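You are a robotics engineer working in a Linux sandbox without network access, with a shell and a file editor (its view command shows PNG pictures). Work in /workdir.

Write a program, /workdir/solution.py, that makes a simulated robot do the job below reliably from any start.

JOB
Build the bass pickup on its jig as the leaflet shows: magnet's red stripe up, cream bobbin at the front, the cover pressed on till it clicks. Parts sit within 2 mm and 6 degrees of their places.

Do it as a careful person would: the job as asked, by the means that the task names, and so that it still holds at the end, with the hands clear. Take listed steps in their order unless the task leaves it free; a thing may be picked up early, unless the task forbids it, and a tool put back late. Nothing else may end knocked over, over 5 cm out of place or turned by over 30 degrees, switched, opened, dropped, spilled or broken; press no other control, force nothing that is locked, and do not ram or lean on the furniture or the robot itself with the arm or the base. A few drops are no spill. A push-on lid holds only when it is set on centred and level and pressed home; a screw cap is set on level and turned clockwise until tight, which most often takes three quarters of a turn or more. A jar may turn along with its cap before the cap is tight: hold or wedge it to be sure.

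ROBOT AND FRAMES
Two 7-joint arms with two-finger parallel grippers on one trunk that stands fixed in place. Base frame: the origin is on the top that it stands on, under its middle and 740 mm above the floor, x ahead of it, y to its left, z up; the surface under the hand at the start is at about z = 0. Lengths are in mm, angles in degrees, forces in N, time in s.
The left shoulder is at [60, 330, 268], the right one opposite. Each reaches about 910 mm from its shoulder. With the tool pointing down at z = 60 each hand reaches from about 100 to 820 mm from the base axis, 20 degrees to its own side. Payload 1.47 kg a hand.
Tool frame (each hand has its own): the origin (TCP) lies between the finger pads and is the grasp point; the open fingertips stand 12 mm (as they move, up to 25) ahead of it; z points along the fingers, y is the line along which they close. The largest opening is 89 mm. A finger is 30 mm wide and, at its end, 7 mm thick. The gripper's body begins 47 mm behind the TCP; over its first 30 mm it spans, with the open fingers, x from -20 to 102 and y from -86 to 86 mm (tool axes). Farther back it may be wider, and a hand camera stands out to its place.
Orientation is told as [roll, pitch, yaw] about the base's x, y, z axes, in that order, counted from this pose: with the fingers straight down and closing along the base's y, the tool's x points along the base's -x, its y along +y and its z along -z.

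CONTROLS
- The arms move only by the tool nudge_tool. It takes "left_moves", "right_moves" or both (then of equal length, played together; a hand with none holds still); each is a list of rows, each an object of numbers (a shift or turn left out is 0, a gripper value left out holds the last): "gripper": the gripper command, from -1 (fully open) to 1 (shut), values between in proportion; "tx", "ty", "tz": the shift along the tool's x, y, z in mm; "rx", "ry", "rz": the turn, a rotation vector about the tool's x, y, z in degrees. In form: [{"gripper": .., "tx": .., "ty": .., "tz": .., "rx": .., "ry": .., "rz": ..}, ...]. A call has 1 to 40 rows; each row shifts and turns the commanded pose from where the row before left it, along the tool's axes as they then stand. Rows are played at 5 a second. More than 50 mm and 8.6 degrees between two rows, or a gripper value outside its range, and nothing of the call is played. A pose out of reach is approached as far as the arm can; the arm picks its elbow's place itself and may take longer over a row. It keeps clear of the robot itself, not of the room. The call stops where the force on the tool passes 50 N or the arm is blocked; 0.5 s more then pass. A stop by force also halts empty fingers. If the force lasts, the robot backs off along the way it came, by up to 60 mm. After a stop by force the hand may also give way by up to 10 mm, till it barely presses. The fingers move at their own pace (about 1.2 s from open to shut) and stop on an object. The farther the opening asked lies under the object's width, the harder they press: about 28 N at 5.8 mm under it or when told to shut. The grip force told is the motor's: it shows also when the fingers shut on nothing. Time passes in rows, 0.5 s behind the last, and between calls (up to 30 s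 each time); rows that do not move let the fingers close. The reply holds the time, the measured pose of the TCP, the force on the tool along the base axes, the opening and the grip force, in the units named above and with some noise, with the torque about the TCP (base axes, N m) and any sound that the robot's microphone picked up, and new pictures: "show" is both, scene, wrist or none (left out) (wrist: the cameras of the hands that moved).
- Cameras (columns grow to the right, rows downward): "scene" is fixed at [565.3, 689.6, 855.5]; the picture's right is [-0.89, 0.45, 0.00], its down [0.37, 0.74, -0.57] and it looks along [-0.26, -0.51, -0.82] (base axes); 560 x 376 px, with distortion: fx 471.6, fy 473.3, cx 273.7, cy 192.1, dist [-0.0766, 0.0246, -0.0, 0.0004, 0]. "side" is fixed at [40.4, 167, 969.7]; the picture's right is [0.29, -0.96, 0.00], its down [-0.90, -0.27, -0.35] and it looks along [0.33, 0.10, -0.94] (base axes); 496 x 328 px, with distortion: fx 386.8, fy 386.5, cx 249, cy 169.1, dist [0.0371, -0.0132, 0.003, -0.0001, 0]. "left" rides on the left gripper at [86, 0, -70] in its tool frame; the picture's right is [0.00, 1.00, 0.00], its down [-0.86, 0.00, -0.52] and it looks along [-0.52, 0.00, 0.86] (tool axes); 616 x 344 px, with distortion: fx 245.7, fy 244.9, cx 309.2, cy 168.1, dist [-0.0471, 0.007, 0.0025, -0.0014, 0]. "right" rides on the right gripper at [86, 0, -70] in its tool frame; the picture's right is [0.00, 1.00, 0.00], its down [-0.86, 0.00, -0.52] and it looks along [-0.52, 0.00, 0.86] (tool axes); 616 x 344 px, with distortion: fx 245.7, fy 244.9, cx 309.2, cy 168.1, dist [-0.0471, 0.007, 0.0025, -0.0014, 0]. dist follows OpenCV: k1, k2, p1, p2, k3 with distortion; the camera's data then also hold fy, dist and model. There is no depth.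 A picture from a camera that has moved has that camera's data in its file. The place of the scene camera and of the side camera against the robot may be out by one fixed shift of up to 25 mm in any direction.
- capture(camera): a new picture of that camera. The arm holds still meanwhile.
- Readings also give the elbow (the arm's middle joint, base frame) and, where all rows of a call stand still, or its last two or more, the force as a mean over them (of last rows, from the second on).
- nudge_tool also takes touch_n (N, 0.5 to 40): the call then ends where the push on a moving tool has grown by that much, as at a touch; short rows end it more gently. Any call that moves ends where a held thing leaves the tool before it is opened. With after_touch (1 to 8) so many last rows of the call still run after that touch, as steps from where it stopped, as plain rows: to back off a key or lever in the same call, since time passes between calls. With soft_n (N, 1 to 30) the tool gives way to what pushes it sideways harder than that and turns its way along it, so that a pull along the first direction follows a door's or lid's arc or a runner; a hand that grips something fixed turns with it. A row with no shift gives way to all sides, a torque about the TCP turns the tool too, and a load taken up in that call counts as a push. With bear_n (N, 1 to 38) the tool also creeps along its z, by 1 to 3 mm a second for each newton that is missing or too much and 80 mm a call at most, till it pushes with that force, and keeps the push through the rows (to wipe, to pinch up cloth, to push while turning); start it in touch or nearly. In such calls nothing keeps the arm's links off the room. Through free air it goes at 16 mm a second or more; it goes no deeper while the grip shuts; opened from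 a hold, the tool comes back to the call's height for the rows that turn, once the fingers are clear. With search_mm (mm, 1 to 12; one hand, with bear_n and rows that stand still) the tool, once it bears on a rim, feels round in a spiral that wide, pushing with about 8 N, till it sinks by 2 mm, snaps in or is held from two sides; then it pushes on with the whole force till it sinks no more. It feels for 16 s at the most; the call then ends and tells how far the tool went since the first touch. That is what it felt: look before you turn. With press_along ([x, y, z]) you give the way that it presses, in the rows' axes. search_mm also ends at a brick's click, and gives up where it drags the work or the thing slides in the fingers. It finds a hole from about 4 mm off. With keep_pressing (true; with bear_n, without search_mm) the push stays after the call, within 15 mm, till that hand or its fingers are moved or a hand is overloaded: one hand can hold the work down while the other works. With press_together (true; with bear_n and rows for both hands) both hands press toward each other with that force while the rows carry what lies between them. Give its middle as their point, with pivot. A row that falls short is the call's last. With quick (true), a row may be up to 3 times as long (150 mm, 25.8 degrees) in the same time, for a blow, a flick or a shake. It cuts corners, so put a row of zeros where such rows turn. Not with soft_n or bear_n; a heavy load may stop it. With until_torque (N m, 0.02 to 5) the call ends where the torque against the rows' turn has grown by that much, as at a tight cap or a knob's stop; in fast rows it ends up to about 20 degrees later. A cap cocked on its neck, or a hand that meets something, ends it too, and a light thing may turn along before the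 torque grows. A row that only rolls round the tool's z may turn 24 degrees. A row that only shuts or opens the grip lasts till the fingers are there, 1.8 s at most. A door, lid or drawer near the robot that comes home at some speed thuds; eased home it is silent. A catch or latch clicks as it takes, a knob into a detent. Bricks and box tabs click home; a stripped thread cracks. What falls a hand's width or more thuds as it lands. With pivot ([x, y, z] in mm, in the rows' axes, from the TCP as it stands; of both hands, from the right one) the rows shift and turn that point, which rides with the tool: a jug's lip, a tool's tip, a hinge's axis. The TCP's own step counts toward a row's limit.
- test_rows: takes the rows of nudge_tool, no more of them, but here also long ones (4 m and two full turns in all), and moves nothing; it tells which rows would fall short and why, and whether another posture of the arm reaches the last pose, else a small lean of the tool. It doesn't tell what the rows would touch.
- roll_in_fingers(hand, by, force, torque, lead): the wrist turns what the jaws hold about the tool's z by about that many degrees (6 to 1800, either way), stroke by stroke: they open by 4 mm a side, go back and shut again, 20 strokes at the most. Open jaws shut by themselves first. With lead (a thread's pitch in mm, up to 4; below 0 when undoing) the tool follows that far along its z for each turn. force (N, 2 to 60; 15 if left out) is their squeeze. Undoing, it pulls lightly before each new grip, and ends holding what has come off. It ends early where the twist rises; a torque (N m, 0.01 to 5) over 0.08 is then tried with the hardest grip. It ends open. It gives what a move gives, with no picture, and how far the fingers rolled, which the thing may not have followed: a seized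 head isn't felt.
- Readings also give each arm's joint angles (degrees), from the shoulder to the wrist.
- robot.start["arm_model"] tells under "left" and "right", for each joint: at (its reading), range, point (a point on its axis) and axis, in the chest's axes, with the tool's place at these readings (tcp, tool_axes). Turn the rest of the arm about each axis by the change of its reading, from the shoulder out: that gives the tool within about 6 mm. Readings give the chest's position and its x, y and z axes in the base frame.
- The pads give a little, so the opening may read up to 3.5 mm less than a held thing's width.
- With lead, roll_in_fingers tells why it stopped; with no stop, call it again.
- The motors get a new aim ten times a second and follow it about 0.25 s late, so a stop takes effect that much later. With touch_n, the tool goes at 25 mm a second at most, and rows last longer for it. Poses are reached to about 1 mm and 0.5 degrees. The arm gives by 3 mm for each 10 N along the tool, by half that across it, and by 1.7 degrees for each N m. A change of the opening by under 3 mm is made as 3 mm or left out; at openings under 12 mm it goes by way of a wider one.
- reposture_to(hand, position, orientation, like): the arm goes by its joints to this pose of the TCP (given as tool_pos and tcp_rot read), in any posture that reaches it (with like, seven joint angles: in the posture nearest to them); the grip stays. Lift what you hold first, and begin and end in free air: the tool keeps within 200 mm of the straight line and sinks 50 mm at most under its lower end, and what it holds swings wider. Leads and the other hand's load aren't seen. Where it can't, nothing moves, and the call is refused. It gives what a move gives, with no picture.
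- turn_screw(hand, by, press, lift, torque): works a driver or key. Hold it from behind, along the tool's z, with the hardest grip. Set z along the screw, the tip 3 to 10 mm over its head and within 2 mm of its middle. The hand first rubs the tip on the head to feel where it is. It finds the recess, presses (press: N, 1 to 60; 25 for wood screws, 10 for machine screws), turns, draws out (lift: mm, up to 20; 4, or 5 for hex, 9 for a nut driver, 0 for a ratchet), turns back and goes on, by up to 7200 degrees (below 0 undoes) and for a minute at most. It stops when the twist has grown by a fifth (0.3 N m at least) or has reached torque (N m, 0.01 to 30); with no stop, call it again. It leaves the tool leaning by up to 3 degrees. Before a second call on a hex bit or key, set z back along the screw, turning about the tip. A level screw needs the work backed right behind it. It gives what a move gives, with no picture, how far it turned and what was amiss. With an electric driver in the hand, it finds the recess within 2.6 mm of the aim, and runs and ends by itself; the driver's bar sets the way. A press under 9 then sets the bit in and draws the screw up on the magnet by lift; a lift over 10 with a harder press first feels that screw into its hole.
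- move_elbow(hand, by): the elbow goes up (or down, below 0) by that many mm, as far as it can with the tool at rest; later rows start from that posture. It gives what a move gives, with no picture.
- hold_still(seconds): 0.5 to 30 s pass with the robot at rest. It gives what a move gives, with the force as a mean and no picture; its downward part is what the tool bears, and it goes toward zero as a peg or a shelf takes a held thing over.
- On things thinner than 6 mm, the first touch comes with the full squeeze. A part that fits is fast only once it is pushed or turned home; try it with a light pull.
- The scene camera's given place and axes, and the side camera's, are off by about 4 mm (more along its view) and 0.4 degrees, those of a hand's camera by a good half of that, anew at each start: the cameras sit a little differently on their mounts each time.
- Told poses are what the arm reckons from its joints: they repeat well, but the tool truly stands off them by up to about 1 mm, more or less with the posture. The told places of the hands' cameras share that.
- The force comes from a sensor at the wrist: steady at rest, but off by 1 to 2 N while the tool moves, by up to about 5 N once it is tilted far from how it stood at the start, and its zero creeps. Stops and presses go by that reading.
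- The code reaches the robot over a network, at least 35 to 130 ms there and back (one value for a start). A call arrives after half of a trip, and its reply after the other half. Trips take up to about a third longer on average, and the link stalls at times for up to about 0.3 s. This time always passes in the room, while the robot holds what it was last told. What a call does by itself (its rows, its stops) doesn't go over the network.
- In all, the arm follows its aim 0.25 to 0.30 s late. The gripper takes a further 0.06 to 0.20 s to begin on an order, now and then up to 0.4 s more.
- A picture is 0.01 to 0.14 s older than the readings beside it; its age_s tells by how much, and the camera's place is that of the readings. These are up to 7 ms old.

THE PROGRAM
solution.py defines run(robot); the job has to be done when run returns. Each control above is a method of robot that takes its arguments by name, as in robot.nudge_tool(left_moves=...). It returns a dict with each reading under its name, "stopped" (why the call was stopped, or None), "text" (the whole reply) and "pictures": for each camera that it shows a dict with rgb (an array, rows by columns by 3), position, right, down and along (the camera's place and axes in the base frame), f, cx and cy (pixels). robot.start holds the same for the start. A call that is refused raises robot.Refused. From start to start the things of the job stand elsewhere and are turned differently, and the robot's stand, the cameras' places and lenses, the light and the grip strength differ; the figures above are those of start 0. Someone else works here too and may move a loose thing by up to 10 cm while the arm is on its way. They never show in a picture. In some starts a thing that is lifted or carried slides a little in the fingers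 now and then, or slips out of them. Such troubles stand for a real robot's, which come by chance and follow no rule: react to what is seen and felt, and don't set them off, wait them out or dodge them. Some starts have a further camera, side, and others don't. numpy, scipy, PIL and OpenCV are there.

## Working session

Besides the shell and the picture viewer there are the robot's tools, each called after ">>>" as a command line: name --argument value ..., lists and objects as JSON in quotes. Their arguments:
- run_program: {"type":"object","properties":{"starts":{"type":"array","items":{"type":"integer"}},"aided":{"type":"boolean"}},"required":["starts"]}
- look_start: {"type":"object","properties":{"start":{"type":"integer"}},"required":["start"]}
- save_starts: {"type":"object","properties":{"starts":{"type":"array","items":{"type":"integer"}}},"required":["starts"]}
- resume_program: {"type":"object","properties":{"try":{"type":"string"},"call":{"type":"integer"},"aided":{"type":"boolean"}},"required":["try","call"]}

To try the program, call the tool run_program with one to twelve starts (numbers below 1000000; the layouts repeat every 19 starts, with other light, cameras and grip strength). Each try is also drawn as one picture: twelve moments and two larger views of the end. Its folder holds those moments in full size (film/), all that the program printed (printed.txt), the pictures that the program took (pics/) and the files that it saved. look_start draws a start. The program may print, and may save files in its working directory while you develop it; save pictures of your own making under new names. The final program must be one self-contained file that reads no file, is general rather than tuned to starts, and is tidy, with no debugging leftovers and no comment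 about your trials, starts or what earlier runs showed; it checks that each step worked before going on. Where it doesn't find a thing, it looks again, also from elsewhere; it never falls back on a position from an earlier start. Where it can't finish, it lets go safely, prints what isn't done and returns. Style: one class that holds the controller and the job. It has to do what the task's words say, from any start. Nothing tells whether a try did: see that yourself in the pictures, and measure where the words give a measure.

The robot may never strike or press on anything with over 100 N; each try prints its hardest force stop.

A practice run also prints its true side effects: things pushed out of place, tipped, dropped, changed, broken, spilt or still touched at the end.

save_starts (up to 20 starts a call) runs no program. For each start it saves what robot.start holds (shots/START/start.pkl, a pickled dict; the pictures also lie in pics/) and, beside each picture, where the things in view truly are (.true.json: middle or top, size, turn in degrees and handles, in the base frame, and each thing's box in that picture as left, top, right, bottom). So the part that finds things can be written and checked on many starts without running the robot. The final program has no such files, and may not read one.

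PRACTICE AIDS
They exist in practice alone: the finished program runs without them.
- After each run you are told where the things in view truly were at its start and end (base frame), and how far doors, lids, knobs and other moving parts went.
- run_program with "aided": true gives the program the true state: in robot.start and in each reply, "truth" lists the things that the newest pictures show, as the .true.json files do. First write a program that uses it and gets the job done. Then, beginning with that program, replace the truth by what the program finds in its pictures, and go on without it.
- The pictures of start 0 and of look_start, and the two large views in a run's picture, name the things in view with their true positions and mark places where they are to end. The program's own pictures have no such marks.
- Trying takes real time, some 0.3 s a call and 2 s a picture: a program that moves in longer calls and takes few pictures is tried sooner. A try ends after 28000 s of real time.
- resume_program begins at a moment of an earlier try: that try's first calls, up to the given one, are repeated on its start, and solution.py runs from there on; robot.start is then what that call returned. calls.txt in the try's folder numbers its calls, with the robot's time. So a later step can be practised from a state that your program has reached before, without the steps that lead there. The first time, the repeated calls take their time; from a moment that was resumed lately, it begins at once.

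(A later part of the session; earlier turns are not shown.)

View /workdir/view/a.png

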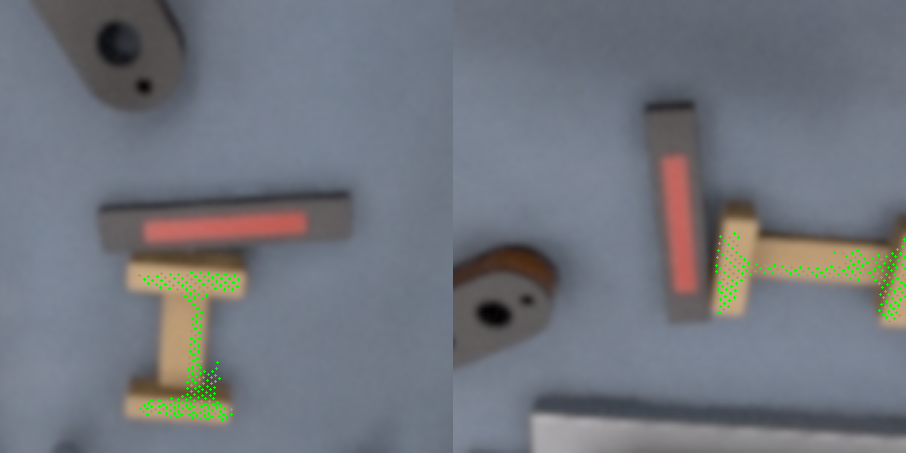

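```bash
cd /workdir && wc -l main.py && sed -n 1,330p main.py
```

```text
1199 main.py
"""Build the bass pickup on its jig: baseplate, magnet, two bobbins, eight poles and the cover.

Things are found by matching colour patterns in top-down mosaics of hand-camera pictures and
measured by fitting their outlines to the edges in close pictures. Lengths are in mm, angles in
degrees, poses are 4 x 4 matrices. A part's frame lies in the middle of its foot, x along its
length; the jig's y points away from the word FRONT.
"""
from types import SimpleNamespace

import cv2
import numpy as np
from numpy.linalg import inv, norm
from scipy.spatial import cKDTree
from scipy.spatial.transform import Rotation

SHOULDER = {"left": np.array([60.0, 330.0]), "right": np.array([60.0, -330.0])}
OTHER = {"left": "right", "right": "left"}
DOWN = np.diag([-1.0, 1.0, -1.0, 1.0])
FULL_OPENING = 88.8
FINGER_GAP = 3.5
CRUISE = 95.0
PARK_HEIGHT = 295.0
CAMERA_ROUND = (-315, -225, -135, -45)
ATTEMPTS = 8

HOLE_X = (-28.5, -9.5, 9.5, 28.5)
ROW_Y = 11.6
PLATE_TOP = 21.6
POLE_RADIUS, POLE_LENGTH = 4.75, 25.0
RAISING_LEAN = -53.0

MAT, GREY, STEEL, DARK, CREAM, WOOD, BRASS, RED, PAPER, SEEN = range(10)
LYING_FLAT = (20, 20, 0.3, 0.1, 0.1, 20)
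ANY_POSE = (20, 20, 10, 10, 10, 20)


# Poses

def frame(place=(0, 0, 0), yaw=0.0, pitch=0.0, roll=0.0):
    pose = np.eye(4)
    pose[:3, :3] = Rotation.from_euler("xyz", [roll, pitch, yaw], degrees=True).as_matrix()
    pose[:3, 3] = place
    return pose


def from_step(step):
    pose = np.eye(4)
    pose[:3, :3] = Rotation.from_rotvec(step[3:6], degrees=True).as_matrix()
    pose[:3, 3] = step[:3]
    return pose


def to_step(pose):
    return np.r_[pose[:3, 3], Rotation.from_matrix(pose[:3, :3]).as_rotvec(degrees=True)]


def carry(pose, points):
    return np.asarray(points, float) @ pose[:3, :3].T + pose[:3, 3]


def raised(pose, height):
    return frame((0, 0, height)) @ pose


def moved_to(pose, place):
    return frame((*(place - pose[:2, 3]), 0)) @ pose


def yaw_of(pose):
    return np.degrees(np.arctan2(pose[1, 0] - pose[0, 1], pose[0, 0] + pose[1, 1]))


def tilt_of(pose):
    return np.degrees(np.arccos(min(abs(pose[2, 2]), 1)))


def bearing(vector):
    return np.degrees(np.arctan2(vector[1], vector[0]))


def heading(angle):
    return np.array([np.cos(np.radians(angle)), np.sin(np.radians(angle))])


def unit(vector):
    return vector / (norm(vector) + 1e-9)


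# The hand's shape

def tip_ahead(opening):
    return np.sqrt(54.7 ** 2 - (opening / 2 - 9.45) ** 2) - 30


def hand_pose(tips, yaw, lean=0.0, opening=0.0):
    """Tool pose with the fingertips at a place; a positive lean lowers the camera's side."""
    return frame(tips, yaw, -lean) @ DOWN @ frame((0, 0, -tip_ahead(opening)))


def box(x, y, z):
    return np.array([sorted(x), sorted(y), sorted(z)], float).T


def finger_boxes(opening):
    tip, half = tip_ahead(opening), opening / 2
    layers = [(15, half, half + 7, tip - 40, tip), (9, half + 7, half + 15, tip - 45, tip - 7),
              (14, half, half + 28, tip - 55, tip - 38), (16, 0, max(60, half + 42), -77, tip - 55)]
    return [box((-x, x), (side * inner, side * outer), (back, front))
            for side in (1, -1) for x, inner, outer, back, front in layers]


BODY_BOXES = [box((-20, 40), (-55, 55), (-85, -47)), box((40, 104), (-46, 46), (-110, -60)),
              box((-60, 50), (-55, 55), (-380, -85))]


def clearance(points, boxes):
    least = np.inf
    for low, high in boxes:
        outside = np.maximum(low - points, points - high)
        least = min(least, np.min(norm(np.maximum(outside, 0), axis=1) + np.minimum(outside.max(1), 0), initial=np.inf))
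    return least


def top_face(length, width, z, spacing=3.0):
    x, y = np.meshgrid(*[np.linspace(-side / 2, side / 2, int(side / spacing) + 2) for side in (length, width)])
    return np.c_[x.ravel(), y.ravel(), np.full(x.size, z)]


# Outlines: rows of point, tangent, and the height of the wall up (+) or down (-) from that edge

def line(a, b, z, spacing):
    a, b = np.array([*a, z], float), np.array([*b, z], float)
    count = max(3, int(norm(b - a) / spacing))
    along = (np.arange(count)[:, None] + 1) / (count + 1)
    return np.c_[a + along * (b - a), np.tile(unit(b - a), (count, 1)), np.zeros(count)]


def arc(x, y, z, radius, count, start=0, end=360):
    a = np.radians(start + (np.arange(count) + 0.5) / count * (end - start))
    return np.c_[x + radius * np.cos(a), y + radius * np.sin(a), z + 0 * a, -np.sin(a), np.cos(a), 0 * a, 0 * a]


def mirrored(half_way, z, spacing):
    """Edges along these corners and along their image through the middle."""
    return np.vstack([line(side * np.array(a), side * np.array(b), z, spacing)
                      for side in (1, -1) for a, b in zip(half_way, half_way[1:])])


def rectangle(length, width, z, spacing):
    return mirrored([(length / 2, -width / 2), (length / 2, width / 2), (-length / 2, width / 2)], z, spacing)


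def walled(rim, depth):
    return np.r_[rim - [0, 0, 0, 0, 0, 0, depth], rim + [0, 0, -depth, 0, 0, 0, depth]]


JIG_BASE = np.vstack([walled(rectangle(148.2, 78, 6.4, 5), 6.4),
                      walled(mirrored([(76, -11.3), (96.2, -11.3), (96.2, 11.3), (76, 11.3)], 2.9, 4), 2.9)])
JIG_BLOCK = walled(rectangle(120.4, 32.2, 18.1, 5), 11.7)
PLATE_OUTLINE = np.vstack([mirrored([(61.1, -5.1), (61.1, 5.1), (47.1, 26.1), (-47.1, 26.1), (-61.1, 5.1)], 0.9, 3)]
                          + [arc(x, 0, 0.9, 2.4, 10) for x in (-54.1, 54.1)])
MAGNET_OUTLINE = np.vstack([walled(rectangle(63.6, 12.3, 5.7, 2.5), 5.7), rectangle(40, 5.1, 5.7, 1.5)])
BOBBIN_OUTLINE = np.vstack([walled(np.vstack([mirrored([(32.7, 11.2), (-32.7, 11.2)], 12.7, 3.2),
                                              arc(32.7, 0, 12.7, 11.2, 14, -90, 90),
                                              arc(-32.7, 0, 12.7, 11.2, 14, 90, 270)]), 12.7)]
                           + [arc(x, 0, 12.7, 4.8, 16) for x in HOLE_X] + [arc(x, 0, 12.7, 1.8, 8) for x in (-38.8, 38.8)])
COVER_OUTLINE = np.vstack([walled(rectangle(95, 52, 21.7, 4), 21.7)]
                          + [arc(x, y, 21.7, 5.3, 14) for x in HOLE_X for y in (-ROW_Y, ROW_Y)])
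POLE_OUTLINE = arc(0, 0, 24.7, 4.3, 24)


# Colour patterns: terms of region, colour class, and the term's worth at none and at all of that class

def ramp(value, low, high):
    return np.clip((value - low) / (high - low), 0, 1)


def colour_classes(image):
    """Soft class maps, from each pixel's tone against that of the blue mat in the same picture."""
    logs = np.log(image + 4)
    tone = np.dstack([logs[..., 0] - logs[..., 1], logs[..., 2] - logs[..., 1], logs.mean(2)])
    blueness = tone[..., 1] - tone[..., 0]
    plain = (tone[..., 2] > np.log(30)) & (abs(tone[..., 0] + tone[..., 1]) < 0.25)
    plain[0, 0] = True
    mat = np.median(tone[plain & (blueness > np.percentile(blueness[plain], 96) - 0.13)], 0)
    redder, bluer, level = np.moveaxis(tone - mat, 2, 0)
    warmth = redder - bluer
    red = ramp(redder + 0.4 * bluer, 0.24, 0.38)
    brass = ramp(-bluer, 0.66, 0.82) * (1 - red)
    other = ramp(warmth, 0.10, 0.20)
    neutral, pale = other * ramp(warmth, 0.48, 0.38), other * ramp(warmth, 0.74, 0.62)
    return np.dstack([(1 - other) * ramp(level, -1.3, -0.9),
                      neutral * ramp(level, -0.6, -0.3),
                      neutral * ramp(level, -0.9, -0.6),
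                      pale * ramp(level, 0.1, -0.25),
                      pale * ramp(warmth, 0.36, 0.46) * ramp(level, 0.0, 0.3),
                      (other - pale) * (1 - brass) * (1 - red) * ramp(level, -0.7, -0.4),
                      brass, red,
                      pale * ramp(level, -0.1, 0.2),
                      np.ones_like(level)]).astype(np.float32)


def slab(x, y, length, width):
    return np.maximum(abs(x) - length / 2, abs(y) - width / 2)


def bores(x, y, rows):
    return np.min([np.hypot(x - hole_x, y - hole_y) for hole_x in HOLE_X for hole_y in rows], 0) - 5


def standing_out(distance, colour, ring=8):
    border = (distance > 1) & (distance < 1 + ring)
    return [(border, colour, 1, 0), (border, MAT, 0.4, 1)]


def jig_pattern(x, y):
    body = np.minimum(slab(x, y, 148, 78), slab(x, y, 192, 22))
    return [(body < 0, GREY, 0, 1)] + standing_out(body, GREY, 12)


def leaflet_pattern(x, y):
    return [(slab(x, y - 14, 410, 24) < 0, PAPER, 0, 1), (slab(x, y + 14, 410, 24) < 0, MAT, 0, 1),
            (slab(x, y - 100, 410, 140) < 0, MAT, 1, 0)]


def plate_pattern(x, y):
    body = np.maximum(slab(x, y, 122, 52), 0.83 * abs(x) + 0.555 * abs(y) - 53.5)
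    return [(body < 0, BRASS, 0, 1)] + standing_out(body + 1, BRASS)[:1] + standing_out(body, BRASS)[1:]


def magnet_pattern(x, y):
    body, stripe = slab(x, y, 64, 12), slab(x, y, 40, 5)
    return [(stripe < 0, RED, 0, 1), ((stripe > 1) & (body < 3), RED, 1, -1),
            ((stripe > 1.5) & (body < 0), DARK, 0.3, 1), ((body > 2) & (body < 9), MAT, 0.4, 1)]


def bobbin_pattern(colour):
    def pattern(x, y):
        body, holes = np.hypot(np.maximum(abs(x) - 33, 0), y) - 11, bores(x, y, [0])
        return [((body < 0) & (holes > 0), colour, 0, 1), (holes < -1, CREAM, 1, 0.4)] + standing_out(body, colour)
    return pattern


def cover_pattern(x, y):
    body, holes = slab(x, y, 95, 52), bores(x, y, [-ROW_Y, ROW_Y])
    return [((body < 0) & (holes > 0), RED, 0, 1), (holes < -1, RED, 1, 0.5)] + standing_out(body - 6, RED)


def pole_pattern(x, y):
    body = np.hypot(x, y) - 3.8
    return [(body < 0, STEEL, 0, 1)] + standing_out(body - 1, STEEL, 4)


def lying_pole_pattern(x, y):
    body = slab(x, y, 24, 7.6)
    return [(body < 0, STEEL, 0, 1)] + standing_out(body - 1, STEEL, 4)


def describe(name, size, pattern, **details):
    """A kind of thing.

    face: height of its pattern; likely: a match that is worth going for; solid: points on its top;
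    grips: pairs of hand yaw and width; tips: fingertip heights over its foot; slides: shifts of the
    grip; seat: its place on the jig; entered: the gap over the seat under which it has found its
    pins or hole; let_go: the gap at which it is released.
    """
    kind = dict(name=name, size=size, pattern=pattern, face=size[2], outline=None, reach=size[0] / 2 + 18, cell=2.0,
                yaws=range(0, 180, 10), count=2, likely=0.25, solid=top_face(*size),
                grips=((0, size[1]), (180, size[1])), slides=(0, 8, -8, 16, -16), leans=(0,), let_go=-3.0)
    return SimpleNamespace(**{**kind, **details})


JIG = describe("jig", (192, 78, 6), jig_pattern, cell=4.0, yaws=range(0, 180, 6), count=4)
LEAFLET = describe("leaflet", (420, 193, 0), leaflet_pattern, reach=280, cell=8.0, yaws=range(0, 360, 4))
PLATE = describe("baseplate", (122, 52, 17), plate_pattern, face=1, outline=PLATE_OUTLINE, grips=((90, 81), (270, 81)),
                 solid=np.r_[top_face(122, 52, 1), top_face(80, 25, 17, 100)], tips=(9,), slides=(0,), leans=(0, 12),
                 seat=(0, 0, 20), entered=2.5)
MAGNET = describe("magnet", (64, 12, 6), magnet_pattern, outline=MAGNET_OUTLINE, cell=1.5, tips=(2.3,),
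                  slides=(0, 6, -6, 12, -12, 17, -17), seat=(0, 0, PLATE_TOP), entered=1.3)
CREAM_BOBBIN = describe("cream bobbin", (88, 22.3, 13), bobbin_pattern(CREAM), outline=BOBBIN_OUTLINE, tips=(5, 8.5),
                        seat=(0, -ROW_Y, 28), entered=4.0)
BLACK_BOBBIN = describe("black bobbin", (88, 22.3, 13), bobbin_pattern(DARK), outline=BOBBIN_OUTLINE, tips=(8.8,),
                        seat=(0, ROW_Y, 28), entered=6.0)
COVER = describe("cover", (95, 52, 22), cover_pattern, outline=COVER_OUTLINE, tips=(8, 14),
                 seat=(0, 0, PLATE_TOP), entered=2.5)
POLE = describe("pole", (9.5, 9.5, POLE_LENGTH), pole_pattern, outline=POLE_OUTLINE, reach=12, cell=1.0, yaws=[0],
                count=24, likely=0.5, grips=[(yaw, 9.5) for yaw in range(0, 360, 20)], tips=(15,), slides=(0,),
                leans=(0, 12, 22, 32, -15, -30), entered=13.5, let_go=8.5)
LYING_POLE = describe("lying pole", (POLE_LENGTH, 9.5, 9.5), lying_pole_pattern, face=6, reach=22, cell=1.5,
                      yaws=range(0, 180, 15), count=12, likely=0.5, grips=((0, 9.5), (180, 9.5), (90, 25), (270, 25)),
                      tips=(1, 3.5), slides=(0, 5, -5, 11, -11, 17, -17))
PARTS = (PLATE, MAGNET, CREAM_BOBBIN, BLACK_BOBBIN, COVER)
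POLE_HOLES = [(bobbin, x) for bobbin in (CREAM_BOBBIN, BLACK_BOBBIN) for x in HOLE_X]


class PickupBuilder:
    def __init__(self, robot):
        self.robot = robot
        self.readings = dict(robot.start)
        self.hand = "left"
        self.aim = {hand: self.tool(hand) for hand in SHOULDER}
        self.mount = {}
        self.jig_by_hand = {}
        self.jig = self.leaflet = None
        self.things = []
        self.wood = np.zeros((0, 3))
        self.letdowns = []
        self.look_again_at = None
        self.target = self.held = None
        self.built = {}
        self.filled = set()
        self.clicked = False
        self.random = np.random.default_rng(0)

    # Moving

    def tool(self, hand=None):
        hand = hand or self.hand
        roll, pitch, yaw = self.readings[hand + "_tcp_rot"]
        return frame(self.readings[hand + "_tool_pos"], yaw, pitch, roll) @ DOWN

    def opening(self):
        return self.readings[self.hand + "_opening"]

    def azimuth(self, pose):
        return bearing(pose[:2, 3] - SHOULDER[self.hand])

    def winding(self, pose):
        """The hand's yaw against its arm, from -360 to 0, which is what the last joint allows."""
        winding = (yaw_of(pose @ DOWN) - self.azimuth(pose)) % 360 - 360
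```

```bash
cd /workdir && sed -n 330,760p main.py
```

```text
        winding = (yaw_of(pose @ DOWN) - self.azimuth(pose)) % 360 - 360
        if abs(winding + 180) > 168:
            present = self.readings[self.hand + "_joint angles"][6] * (1 if self.hand == "left" else -1) - 180
            winding += 360 * round((present - winding) / 360) * (abs(present + 180) > 120)
        return winding

    def between(self, start, end, stride, turn=8.0):
        yaws = [self.azimuth(pose) + self.winding(pose) for pose in (start, end)]
        first, last = [np.r_[pose[:3, 3], to_step(frame(yaw=-yaw) @ pose @ DOWN)[3:], yaw]
                       for yaw, pose in zip(yaws, (start, end))]
        count = int(np.ceil(max(norm((last - first)[:3]) / stride, norm((last - first)[3:]) / turn) - 1e-3))
        return [frame(at[:3], at[6]) @ from_step(np.r_[0, 0, 0, at[3:6]]) @ DOWN
                for at in np.linspace(first, last, count + 1)[1:]]

    def path(self, waypoints, stride, turn=8.0):
        starts = [self.aim[self.hand], *waypoints]
        return [pose for start, end in zip(starts, waypoints) for pose in self.between(start, end, stride, turn)]

    def rows_for(self, poses):
        aim, rows = self.aim[self.hand], []
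        for pose in poses:
            step = np.round(to_step(inv(aim) @ pose), 1)
            rows.append(dict(zip(("tx", "ty", "tz", "rx", "ry", "rz"), step.tolist())))
            aim = aim @ from_step(step)
        return rows, aim

    def play(self, rows, opening=None, show="none", **options):
        if opening is not None:
            rows[0]["gripper"] = float(np.clip(1 - 2 * opening / FULL_OPENING, -1, 1))
        try:
            reply = self.robot.nudge_tool(**{self.hand + "_moves": rows}, show=show, **options)
        except self.robot.Refused as refusal:
            raise RuntimeError(f"a move was refused: {refusal}") from refusal
        self.readings.update(reply)
        if reply["stopped"]:
            self.settle()
        if self.held and self.held.kind is COVER:
            self.clicked |= any(sound in reply["text"].partition("heard:")[2] for sound in ("snap", "click"))
        if self.held and self.opening() < self.held.width - 4:
            self.look_again_at, self.held = self.tool()[:2, 3], None
            raise RuntimeError("the part slipped out of the fingers")
        return reply

    def follow(self, poses, opening=None, show="none", **options):
        """Play up to forty poses; False if they were stopped or fell short."""
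        rows, aim = self.rows_for(poses)
        reply = self.play(rows, opening, show, **options)
        miss = to_step(inv(aim) @ self.tool())
        strain = 0.3 * norm(reply[self.hand + "_ft_force"])
        if reply["stopped"] or norm(miss[:3]) > 4 + strain or norm(miss[3:]) > 3:
            self.settle()
            return False
        self.aim[self.hand] = aim
        return True

    def move(self, goal, stride=45.0, rest=1, **options):
        return self.follow(self.path([goal], stride)[:40 - rest] + [goal] * rest, **options)

    def grip(self, opening):
        self.play([{}], opening)

    def settle(self):
        """Take the measured pose for the commanded one, so that the next move makes up the difference."""
        self.aim[self.hand] = self.tool()

    def rise(self, height, stride=15.0):
        self.move(raised(self.aim[self.hand], height), stride)
        self.settle()

    def lower(self, goal, stride=2.5, force=5.0):
        """Go down by touch, past light bumps; how far above the goal the hand comes to rest."""
        for _ in range(3):
            before = self.tool()[2, 3]
            if self.move(goal, stride, touch_n=force) or before - self.tool()[2, 3] < 0.7:
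                break
            if self.tool()[2, 3] - goal[2, 3] < 1:
                break
        return self.tool()[2, 3] - goal[2, 3]

    def way_out(self, place, margin=0.0):
        """Directions away from whatever tall thing stands too near for the hand to turn freely."""
        columns = ((SHOULDER[self.hand], 200), (SHOULDER[OTHER[self.hand]], 230), (np.zeros(2), 220))
        pushes = [unit(place - foot) for foot, room in columns if norm(place - foot) < room + margin]
        if self.leaflet is not None:
            along, behind, _ = carry(inv(self.leaflet), (*place, 0))
            if abs(along) < 320 + margin and behind > -110 - margin:
                pushes.append(-self.leaflet[:2, 1])
        return pushes

    def in_the_open(self, place):
        for _ in range(60):
            pushes = self.way_out(place)
            if not pushes or self.jig is None:
                break
            place = place + 8 * unit(sum(pushes) + 1.2 * unit(self.jig[:2, 3] - place))
        return place

    def route(self, goal, cruise=CRUISE):
        """Waypoints up, out into the open, across while turning, in and down."""
        start = self.aim[self.hand]
        change = to_step(inv(start) @ goal)
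        if norm(goal[:2, 3] - start[:2, 3]) < 25 and norm(change[3:]) < 20:
            return [goal]
        legs = []
        for end in (start, goal):
            leg = [raised(end, max(0, cruise - end[2, 3]))]
            if tilt_of(end) > 35:
                leg.append(frame(leg[0][:3, 3], yaw_of(end @ DOWN)) @ DOWN)
            legs.append(leg + [moved_to(leg[-1], self.in_the_open(end[:2, 3]))])
        crossing = self.between(legs[0][-1], legs[1][-1], 20, 360)
        if self.jig is not None and any(self.way_out(pose[:2, 3], -15) for pose in crossing):
            legs[0].append(moved_to(crossing[len(crossing) // 2], self.jig[:2, 3]))
        return legs[0] + legs[1][::-1] + [goal]

    def raise_elbow(self):
        """Keep the elbow over the arm, since the robot lets it wander sideways without regard to the room."""
        shoulder = SHOULDER[self.hand]
        sideways = heading(bearing(carry(self.tool(), (0, 0, -300))[:2] - shoulder) + 90)
        if abs((self.readings[self.hand + "_elbow"][:2] - shoulder) @ sideways) > 110:
            try:
                self.readings.update(self.robot.move_elbow(hand=self.hand, by=200))
            except self.robot.Refused as refusal:
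                print(f"The elbow stays where it is: {refusal}")

    def behind(self, place):
        return carry(inv(self.jig), (*place, 0))[1]

    def go(self, goal, cruise=CRUISE, rest=1, show="none", opening=None):
        poses = self.path(self.route(goal, cruise), 30 if self.held else 45) + [goal] * rest
        size = 5 if self.behind(SHOULDER[self.hand]) > 0 else 40
        for first in range(0, len(poses), size):
            self.raise_elbow()
            if not self.follow(poses[first:first + size], opening, show if first + size >= len(poses) else "none"):
                raise RuntimeError(f"the {self.hand} hand did not get where it was sent")

    def park(self):
        """Swing the arm away from the jig, but no nearer to the wall than the leaflet stands."""
        shoulder, jig = SHOULDER[self.hand], self.jig[:2, 3]
        limit = max(self.behind(self.leaflet[:2, 3]) + 100, self.behind(shoulder) + 30)
        ahead, places = bearing(jig - shoulder), [shoulder + 230 * unit(jig - shoulder)]
        for radius in (230, 320, 400):
            for swing in range(0, 101, 5):
                place = shoulder + radius * heading(ahead + swing * np.sign(shoulder[1]))
                if self.behind(place) > limit:
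                    break
                places.append(place)
        place = max(places, key=lambda place: norm(place - jig))
        halfway = shoulder + max(norm(place - shoulder), 300) * unit(unit(place - shoulder) + heading(ahead))
        poses = [frame((*at, PARK_HEIGHT), bearing(at - shoulder) - 180) @ DOWN for at in (halfway, place)]
        self.go(poses[0], PARK_HEIGHT, opening=FULL_OPENING)
        self.raise_elbow()
        if not self.move(poses[1]):
            raise RuntimeError(f"the {self.hand} arm could not be parked")

    def change_hands(self):
        self.park()
        self.hand = OTHER[self.hand]
        if self.hand in self.jig_by_hand:
            self.jig = self.jig_by_hand[self.hand]
        else:
            self.calibrate()

    # Choosing poses

    @staticmethod
    def same(thing, other):
        return thing is other or (thing.kind is other.kind and thing.kind in PARTS)

    def obstacles(self, place, skip=None):
        jig = [top_face(148, 78, 6.5), top_face(192, 22, 3), top_face(120, 32, 18)]
        jig += [carry(self.built[kind.name], kind.solid) for kind in PARTS if kind.name in self.built]
        ring = arc(0, 0, 0, 1, 24)[:, :3]
        columns = [ring * radius + (*foot, z) for z in range(0, 400, 20)
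                   for foot, radius in ((SHOULDER["left"], 65), (SHOULDER["right"], 65), ((0, 0), 45))]
        sheet = carry(self.leaflet @ frame(roll=54) @ frame((0, 164, 0)), top_face(460, 328, 4, 10))
        loose = [carry(thing.pose, thing.kind.solid) for thing in self.things
                 if thing.score > thing.kind.likely and not (skip and self.same(thing, skip))]
        points = np.vstack([carry(self.jig, np.vstack(jig)), *columns, sheet, self.wood, *loose])
        return points[norm(points[:, :2] - place, axis=1) < 200 + points[:, 2]]

    @staticmethod
    def crowding(pose, opening, obstacles):
        points = carry(inv(pose), obstacles)
        points = points[(points[:, 2] < 35) & (abs(points[:, 1]) < 110)]
        near = points[abs(points[:, 0]) < 25]
        return 4 * max(0, 2.5 - clearance(near, finger_boxes(opening))) + max(0, 12 - clearance(points, BODY_BOXES))

    def wrist_radius(self, pose):
        return norm(pose[:2, 3] - 300 * pose[:2, 2] - SHOULDER[self.hand])

    def within_reach(self, pose, approach):
        place = pose[:2, 3]
        if not (self.way_out(place, 30) or self.wrist_radius(pose) > 600 or tilt_of(pose) > 25
                or norm(place - self.tool(OTHER[self.hand])[:2, 3]) < 300):
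            return True
        rows = self.rows_for(self.path(self.route(raised(pose, approach)) + [pose], 200, 60))[0]
        try:
            return "every row is in reach" in self.robot.test_rows(**{self.hand + "_moves": rows})["text"]
        except self.robot.Refused:
            return False

    def choose(self, options, skip=None, approach=45.0, worst=np.inf):
        """The cheapest option that the arm reaches, with crowding and a wound-up wrist counted in."""
        options = [option for option in options
                   if 180 < self.wrist_radius(option.pose) < 700 and abs(self.winding(option.pose) + 180) < 158]
        if not options:
            return None
        obstacles = self.obstacles(options[0].pose[:2, 3], skip)
        for option in options:
            radius = self.wrist_radius(option.pose)
            option.cost += (self.crowding(option.pose, option.opening, obstacles)
                            + (abs(self.winding(option.pose) + 180) / 130) ** 3 + max(0, 210 - radius, radius - 660) / 10)
        ranked = sorted((option for option in options if option.cost < worst), key=lambda option: option.cost)
        refused = []
        for option in ranked:
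            if any(norm(to_step(inv(pose) @ option.pose)[3:]) < 5 for pose in refused):
                continue
            if self.within_reach(option.pose, approach):
                return option
            refused.append(option.pose)
            if len(refused) >= 16:
                break
        return None

    def grasp_option(self, thing, local, width, cost):
        return SimpleNamespace(pose=thing.pose @ local, local=local, width=width, cost=cost,
                               opening=min(width + 2 * FINGER_GAP, FULL_OPENING))

    def grasps(self, thing):
        kind = thing.kind
        return [self.grasp_option(thing, hand_pose((*(slide * heading(yaw)), tips + abs(lean) / 8), yaw, lean, width), width,
                                  abs(slide) / 6 + abs(lean) / 8 + (tips - kind.tips[0]) / 2 + (width - kind.grips[0][1]) / 8
                                  + self.random.random() * self.letdowns_at(thing.pose) * 3)
                for yaw, width in kind.grips for slide in kind.slides for tips in kind.tips for lean in kind.leans
                if width != POLE_LENGTH or abs(slide) < 12]

    def plan_grasp(self, thing):
        grasp = self.choose(self.grasps(thing), thing)
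        if grasp is None:
            self.change_hands()
            grasp = self.choose(self.grasps(thing), thing)
        if grasp is None:
            raise RuntimeError(f"neither hand reaches the {thing.kind.name}")
        return grasp

    # Seeing

    def view_of(self, camera, picture):
        told = np.eye(4)
        u, _, vt = np.linalg.svd(np.array([picture["right"], picture["down"], picture["along"]], float).T)
        told[:3, :3], told[:3, 3] = u @ vt, picture["position"]
        on_hand = camera in SHOULDER
        return SimpleNamespace(camera=camera, told=told, classes=None,
                               image=cv2.GaussianBlur(np.asarray(picture["rgb"], np.float32), (0, 0), 0.6),
                               focal=np.array([picture["f"], picture.get("fy", picture["f"])]),
                               centre=np.array([picture["cx"], picture["cy"]]), dist=picture.get("dist", np.zeros(5)),
                               tool=self.tool(camera) if on_hand else np.eye(4),
                               fingers=finger_boxes(self.readings[camera + "_opening"]) if on_hand else [])

    def look(self, pose, cruise=CRUISE, **options):
        self.go(pose, cruise, rest=3, show="wrist", **options)
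        pictures = self.readings.pop("pictures", None) or {}
        if self.hand not in pictures:
            pictures = self.robot.capture(camera=self.hand)["pictures"]
        return self.view_of(self.hand, pictures[self.hand])

    def look_from(self, place, height, yaws):
        """One picture of a place from about each of these directions, as far as the arm can."""
        views = []
        for yaw in yaws:
            choice = self.choose([SimpleNamespace(pose=hand_pose((*place, height), yaw + turn, lean, FULL_OPENING),
                                                  opening=FULL_OPENING, cost=abs(turn) / 15 + abs(lean) / 8)
                                  for turn in (0, 25, -25) for lean in (0, 20, -15)], approach=0, worst=12)
            if choice:
                views.append(self.look(choice.pose, opening=FULL_OPENING))
        return views

    def look_round(self, place, height, offset=0):
        yaws = [bearing(place - SHOULDER[self.hand]) + winding + offset for winding in CAMERA_ROUND]
        return self.look_from(place, height, yaws if self.winding(self.aim[self.hand]) < -180 else yaws[::-1])

    def camera(self, view):
        return view.told @ self.mount.get(view.camera, np.eye(4))

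    def project(self, view, points, camera=None):
        camera = self.camera(view) if camera is None else camera
        local = (points - camera[:3, 3].astype(points.dtype)) @ camera[:3, :3].astype(points.dtype)
        depth = np.maximum(local[..., 2], 1e-3)
        x, y = np.clip(local[..., 0] / depth, -2, 2), np.clip(local[..., 1] / depth, -2, 2)
        k1, k2, p1, p2, k3 = map(float, view.dist)
        r = x * x + y * y
        bent = np.stack([x * k + 2 * p1 * x * y + p2 * (r + 2 * x * x), y * k + p1 * (r + 2 * y * y) + 2 * p2 * x * y], -1)
        return bent * view.focal.astype(points.dtype) + view.centre.astype(points.dtype)

    def sample(self, view, points, colours):
        """The class maps at these points; all are zero behind the fingers and outside the picture."""
        if view.classes is None:
            free = np.ones(view.image.shape[:2], np.float32)
            for low, high in view.fingers:
                corners = np.stack(np.meshgrid(*zip(low - 1, high + 1)), -1).reshape(-1, 3)
                pixels = self.project(view, carry(view.tool, corners))
                cv2.fillConvexPoly(free, cv2.convexHull(np.round(pixels).astype(np.int32)), 0)
            view.classes = [layer * free for layer in np.moveaxis(colour_classes(view.image), 2, 0)]
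        pixels = self.project(view, points.astype(np.float32))
        return np.array([cv2.remap(view.classes[colour], pixels, None, cv2.INTER_LINEAR) for colour in colours])

    def mosaic(self, views, centre, half, height, cell, colours):
        axis = cell * np.arange(-(half // cell), half // cell + 1)
        x, y = np.meshgrid(centre[0] + axis, centre[1] + axis)
        points = np.dstack([x, y, np.full_like(x, height)]).astype(np.float32)
        total = 0
        for view in views:
            eye = self.camera(view)[:3, 3].tolist()
            squared = (points[..., 0] - eye[0]) ** 2 + (points[..., 1] - eye[1]) ** 2 + (height - eye[2]) ** 2
            total = total + self.sample(view, points, [*colours, SEEN]) * (200 * (eye[2] - height) / squared) ** 2
        return dict(zip(colours, total / (total[-1] + 1e-3))), points

    def search(self, kind, views, centre, radius, allowed=None, floor=0.0):
        """The places within a circle that match a kind's pattern best, for things resting at this height."""
        axis = kind.cell * np.arange(-(kind.reach // kind.cell), kind.reach // kind.cell + 1)
        x, y = np.meshgrid(axis, axis)
        colours = sorted({term[1] for term in kind.pattern(x, y)})
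        maps, points = self.mosaic(views, centre, radius + kind.reach, floor + kind.face, kind.cell, colours)
        best, best_yaw = np.zeros((2, *points.shape[:2]), np.float32)
        for yaw in kind.yaws:
            cos, sin = heading(yaw)
            score = 1.0
            for region, colour, at_none, at_all in kind.pattern(cos * x + sin * y, cos * y - sin * x):
                if colour == MAT and floor > 15:
                    continue
                share = cv2.filter2D(maps[colour], -1, np.float32(region / region.sum()), borderType=cv2.BORDER_CONSTANT)
                score = score * np.maximum(at_none + (at_all - at_none) * share, 0)
            best_yaw[score > best] = yaw
            best = np.maximum(best, score)
        keep = (best > 0.05) & (norm(points[..., :2] - centre, axis=2) <= radius)
        places, scores, yaws = points[keep].astype(float), best[keep], best_yaw[keep]
        if allowed:
            scores *= allowed(places)
        found = []
        while len(found) < kind.count and scores.any():
            at = scores.argmax()
            found.append(SimpleNamespace(kind=kind, score=float(scores[at]), pose=frame((*places[at, :2], floor), yaws[at])))
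            scores[norm(places - places[at], axis=1) < 0.75 * kind.reach] = 0
        return found

    def align(self, kind, guess, views, spread):
        """Rough pose in all six freedoms, by sampling for the best match of the colour pattern."""
        x, y = self.random.uniform(-kind.reach, kind.reach, (2, 30000))
        terms = [(np.c_[x[region], y[region], np.full(region.sum(), kind.face)][:250], *rest)
                 for region, *rest in kind.pattern(x, y)]
        mean, scatter = np.zeros(6), np.diag(np.square(spread))
        for _ in range(16):
            steps = self.random.multivariate_normal(mean, scatter, 160)
            turns = Rotation.from_rotvec(steps[:, 3:], degrees=True).as_matrix()
            score = -0.004 * ((steps / spread) ** 2).sum(1)
            for points, colour, at_none, at_all in terms:
                placed = carry(guess, points @ turns.transpose(0, 2, 1) + steps[:, None, :3])
                share, seen = sum(self.sample(view, placed, [colour, SEEN]).sum(2) for view in views)
                score += np.log(np.maximum(at_none + (at_all - at_none) * share / (seen + 1), 0.01))
            best = steps[np.argsort(-score)[:24]]
            mean, scatter = best.mean(0), 0.6 * np.cov(best.T) + 0.4 * scatter
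        return guess @ from_step(mean)

    def screened(self, view, points, pose, boxes, margin=0.0):
        eye = carry(inv(pose), self.camera(view)[:3, 3])
        rays = carry(inv(pose), points) - eye
        rays[rays == 0] = 1e-9
        hidden = np.zeros(len(points), bool)
        for low, high in boxes:
            a, b = (low - margin - eye) / rays, (high + margin - eye) / rays
            enter, leave = np.minimum(a, b).max(1), np.maximum(a, b).min(1)
            hidden |= (enter < leave) & (enter < 1) & (leave > 0)
        return hidden

    def visible_edges(self, view, outline, pose, screens):
        points, depth = carry(pose, outline[:, :3]), outline[:, 6]
        pixels = self.project(view, points)
        tangent = self.project(view, carry(pose, outline[:, :3] + 0.3 * outline[:, 3:6])) - pixels
        normal = tangent[:, ::-1] * [1, -1] / (norm(tangent, axis=1)[:, None] + 1e-9)
        wall = abs(((self.project(view, points + depth[:, None] * pose[:3, 2]) - pixels) * normal).sum(1))
        outward = np.c_[outline[:, 4], -outline[:, 3], 0 * depth] @ pose[:3, :3].T
        facing = ((self.camera(view)[:3, 3] - points) * outward).sum(1) > 0
        seen = (depth == 0) | (facing & (wall > 3)) | ((depth < 0) & (~facing | (wall < 0.6)))
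        seen &= np.all((pixels > 4) & (pixels < np.array(view.image.shape[1::-1]) - 5), axis=1)
        seen &= ~self.screened(view, points, view.tool, view.fingers, 1.0)
        for screen_pose, boxes in screens:
            seen &= ~self.screened(view, points, screen_pose, boxes)
        return outline[seen, :3], pixels[seen], normal[seen]

    @staticmethod
    def nearest_edges(view, pixels, normal, reach):
        offsets = np.arange(-reach - 1, reach + 1.01, 0.25)
        profile = 0
        for side in (-1, 0, 1):
            at = (pixels + side * normal[:, ::-1] * [1, -1])[:, None] + offsets[:, None] * normal[:, None]
            profile = profile + cv2.remap(view.image, at.astype(np.float32), None, cv2.INTER_CUBIC) / 3
        slope = norm(profile[:, 4:] - profile[:, :-4], axis=2)
        before, here, after, offsets = slope[:, :-2], slope[:, 1:-1], slope[:, 2:], offsets[3:-3]
        merit = (here >= before) * (here > after) * np.sqrt(here) * np.exp(-0.5 * (offsets / (0.7 * reach)) ** 2)
        best = (np.arange(len(pixels)), merit.argmax(1))
        curve = np.minimum(before[best] - 2 * here[best] + after[best], -1e-6)
        offset = offsets[best[1]] + 0.125 * (before[best] - after[best]) / curve
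        return pixels + offset[:, None] * normal, (merit[best] > 0) & (here[best] > 2.5)

    def fit(self, outline, guess, views, spread, screens=(), reaches=(6, 4, 2.5, 1.5, 1.5)):
        """Pose of an outline, and the share of it that lies on edges.

        With twelve values in spread, the last six are for the camera's mount, which is fitted too.
        """
        spread, hand = np.array(spread, float), views[0].camera
        state = np.zeros(len(spread))

        def misses(state):
            pose, mount = guess @ from_step(state), from_step(state[6:]) if len(state) > 6 else self.mount.get(hand)
            return np.concatenate([[]] + [
                ((self.project(view, carry(pose, points), view.told @ mount) - edges) * normal).sum(1)
                for view, points, edges, normal in matches])

        for reach in reaches:
            if len(state) > 6:
                self.mount[hand] = from_step(state[6:])
            matches, expected = [], 0
            for view in views:
                points, pixels, normal = self.visible_edges(view, outline, guess @ from_step(state), screens)
                if len(pixels):
                    edges, found = self.nearest_edges(view, pixels, normal, reach)
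                    matches.append((view, points[found], edges[found], normal[found]))
                    expected += len(pixels)
            miss = misses(state)
            slopes = np.array([(misses(state + 1e-3 * axis) - miss) / 1e-3 for axis in np.eye(len(state))]).T
```

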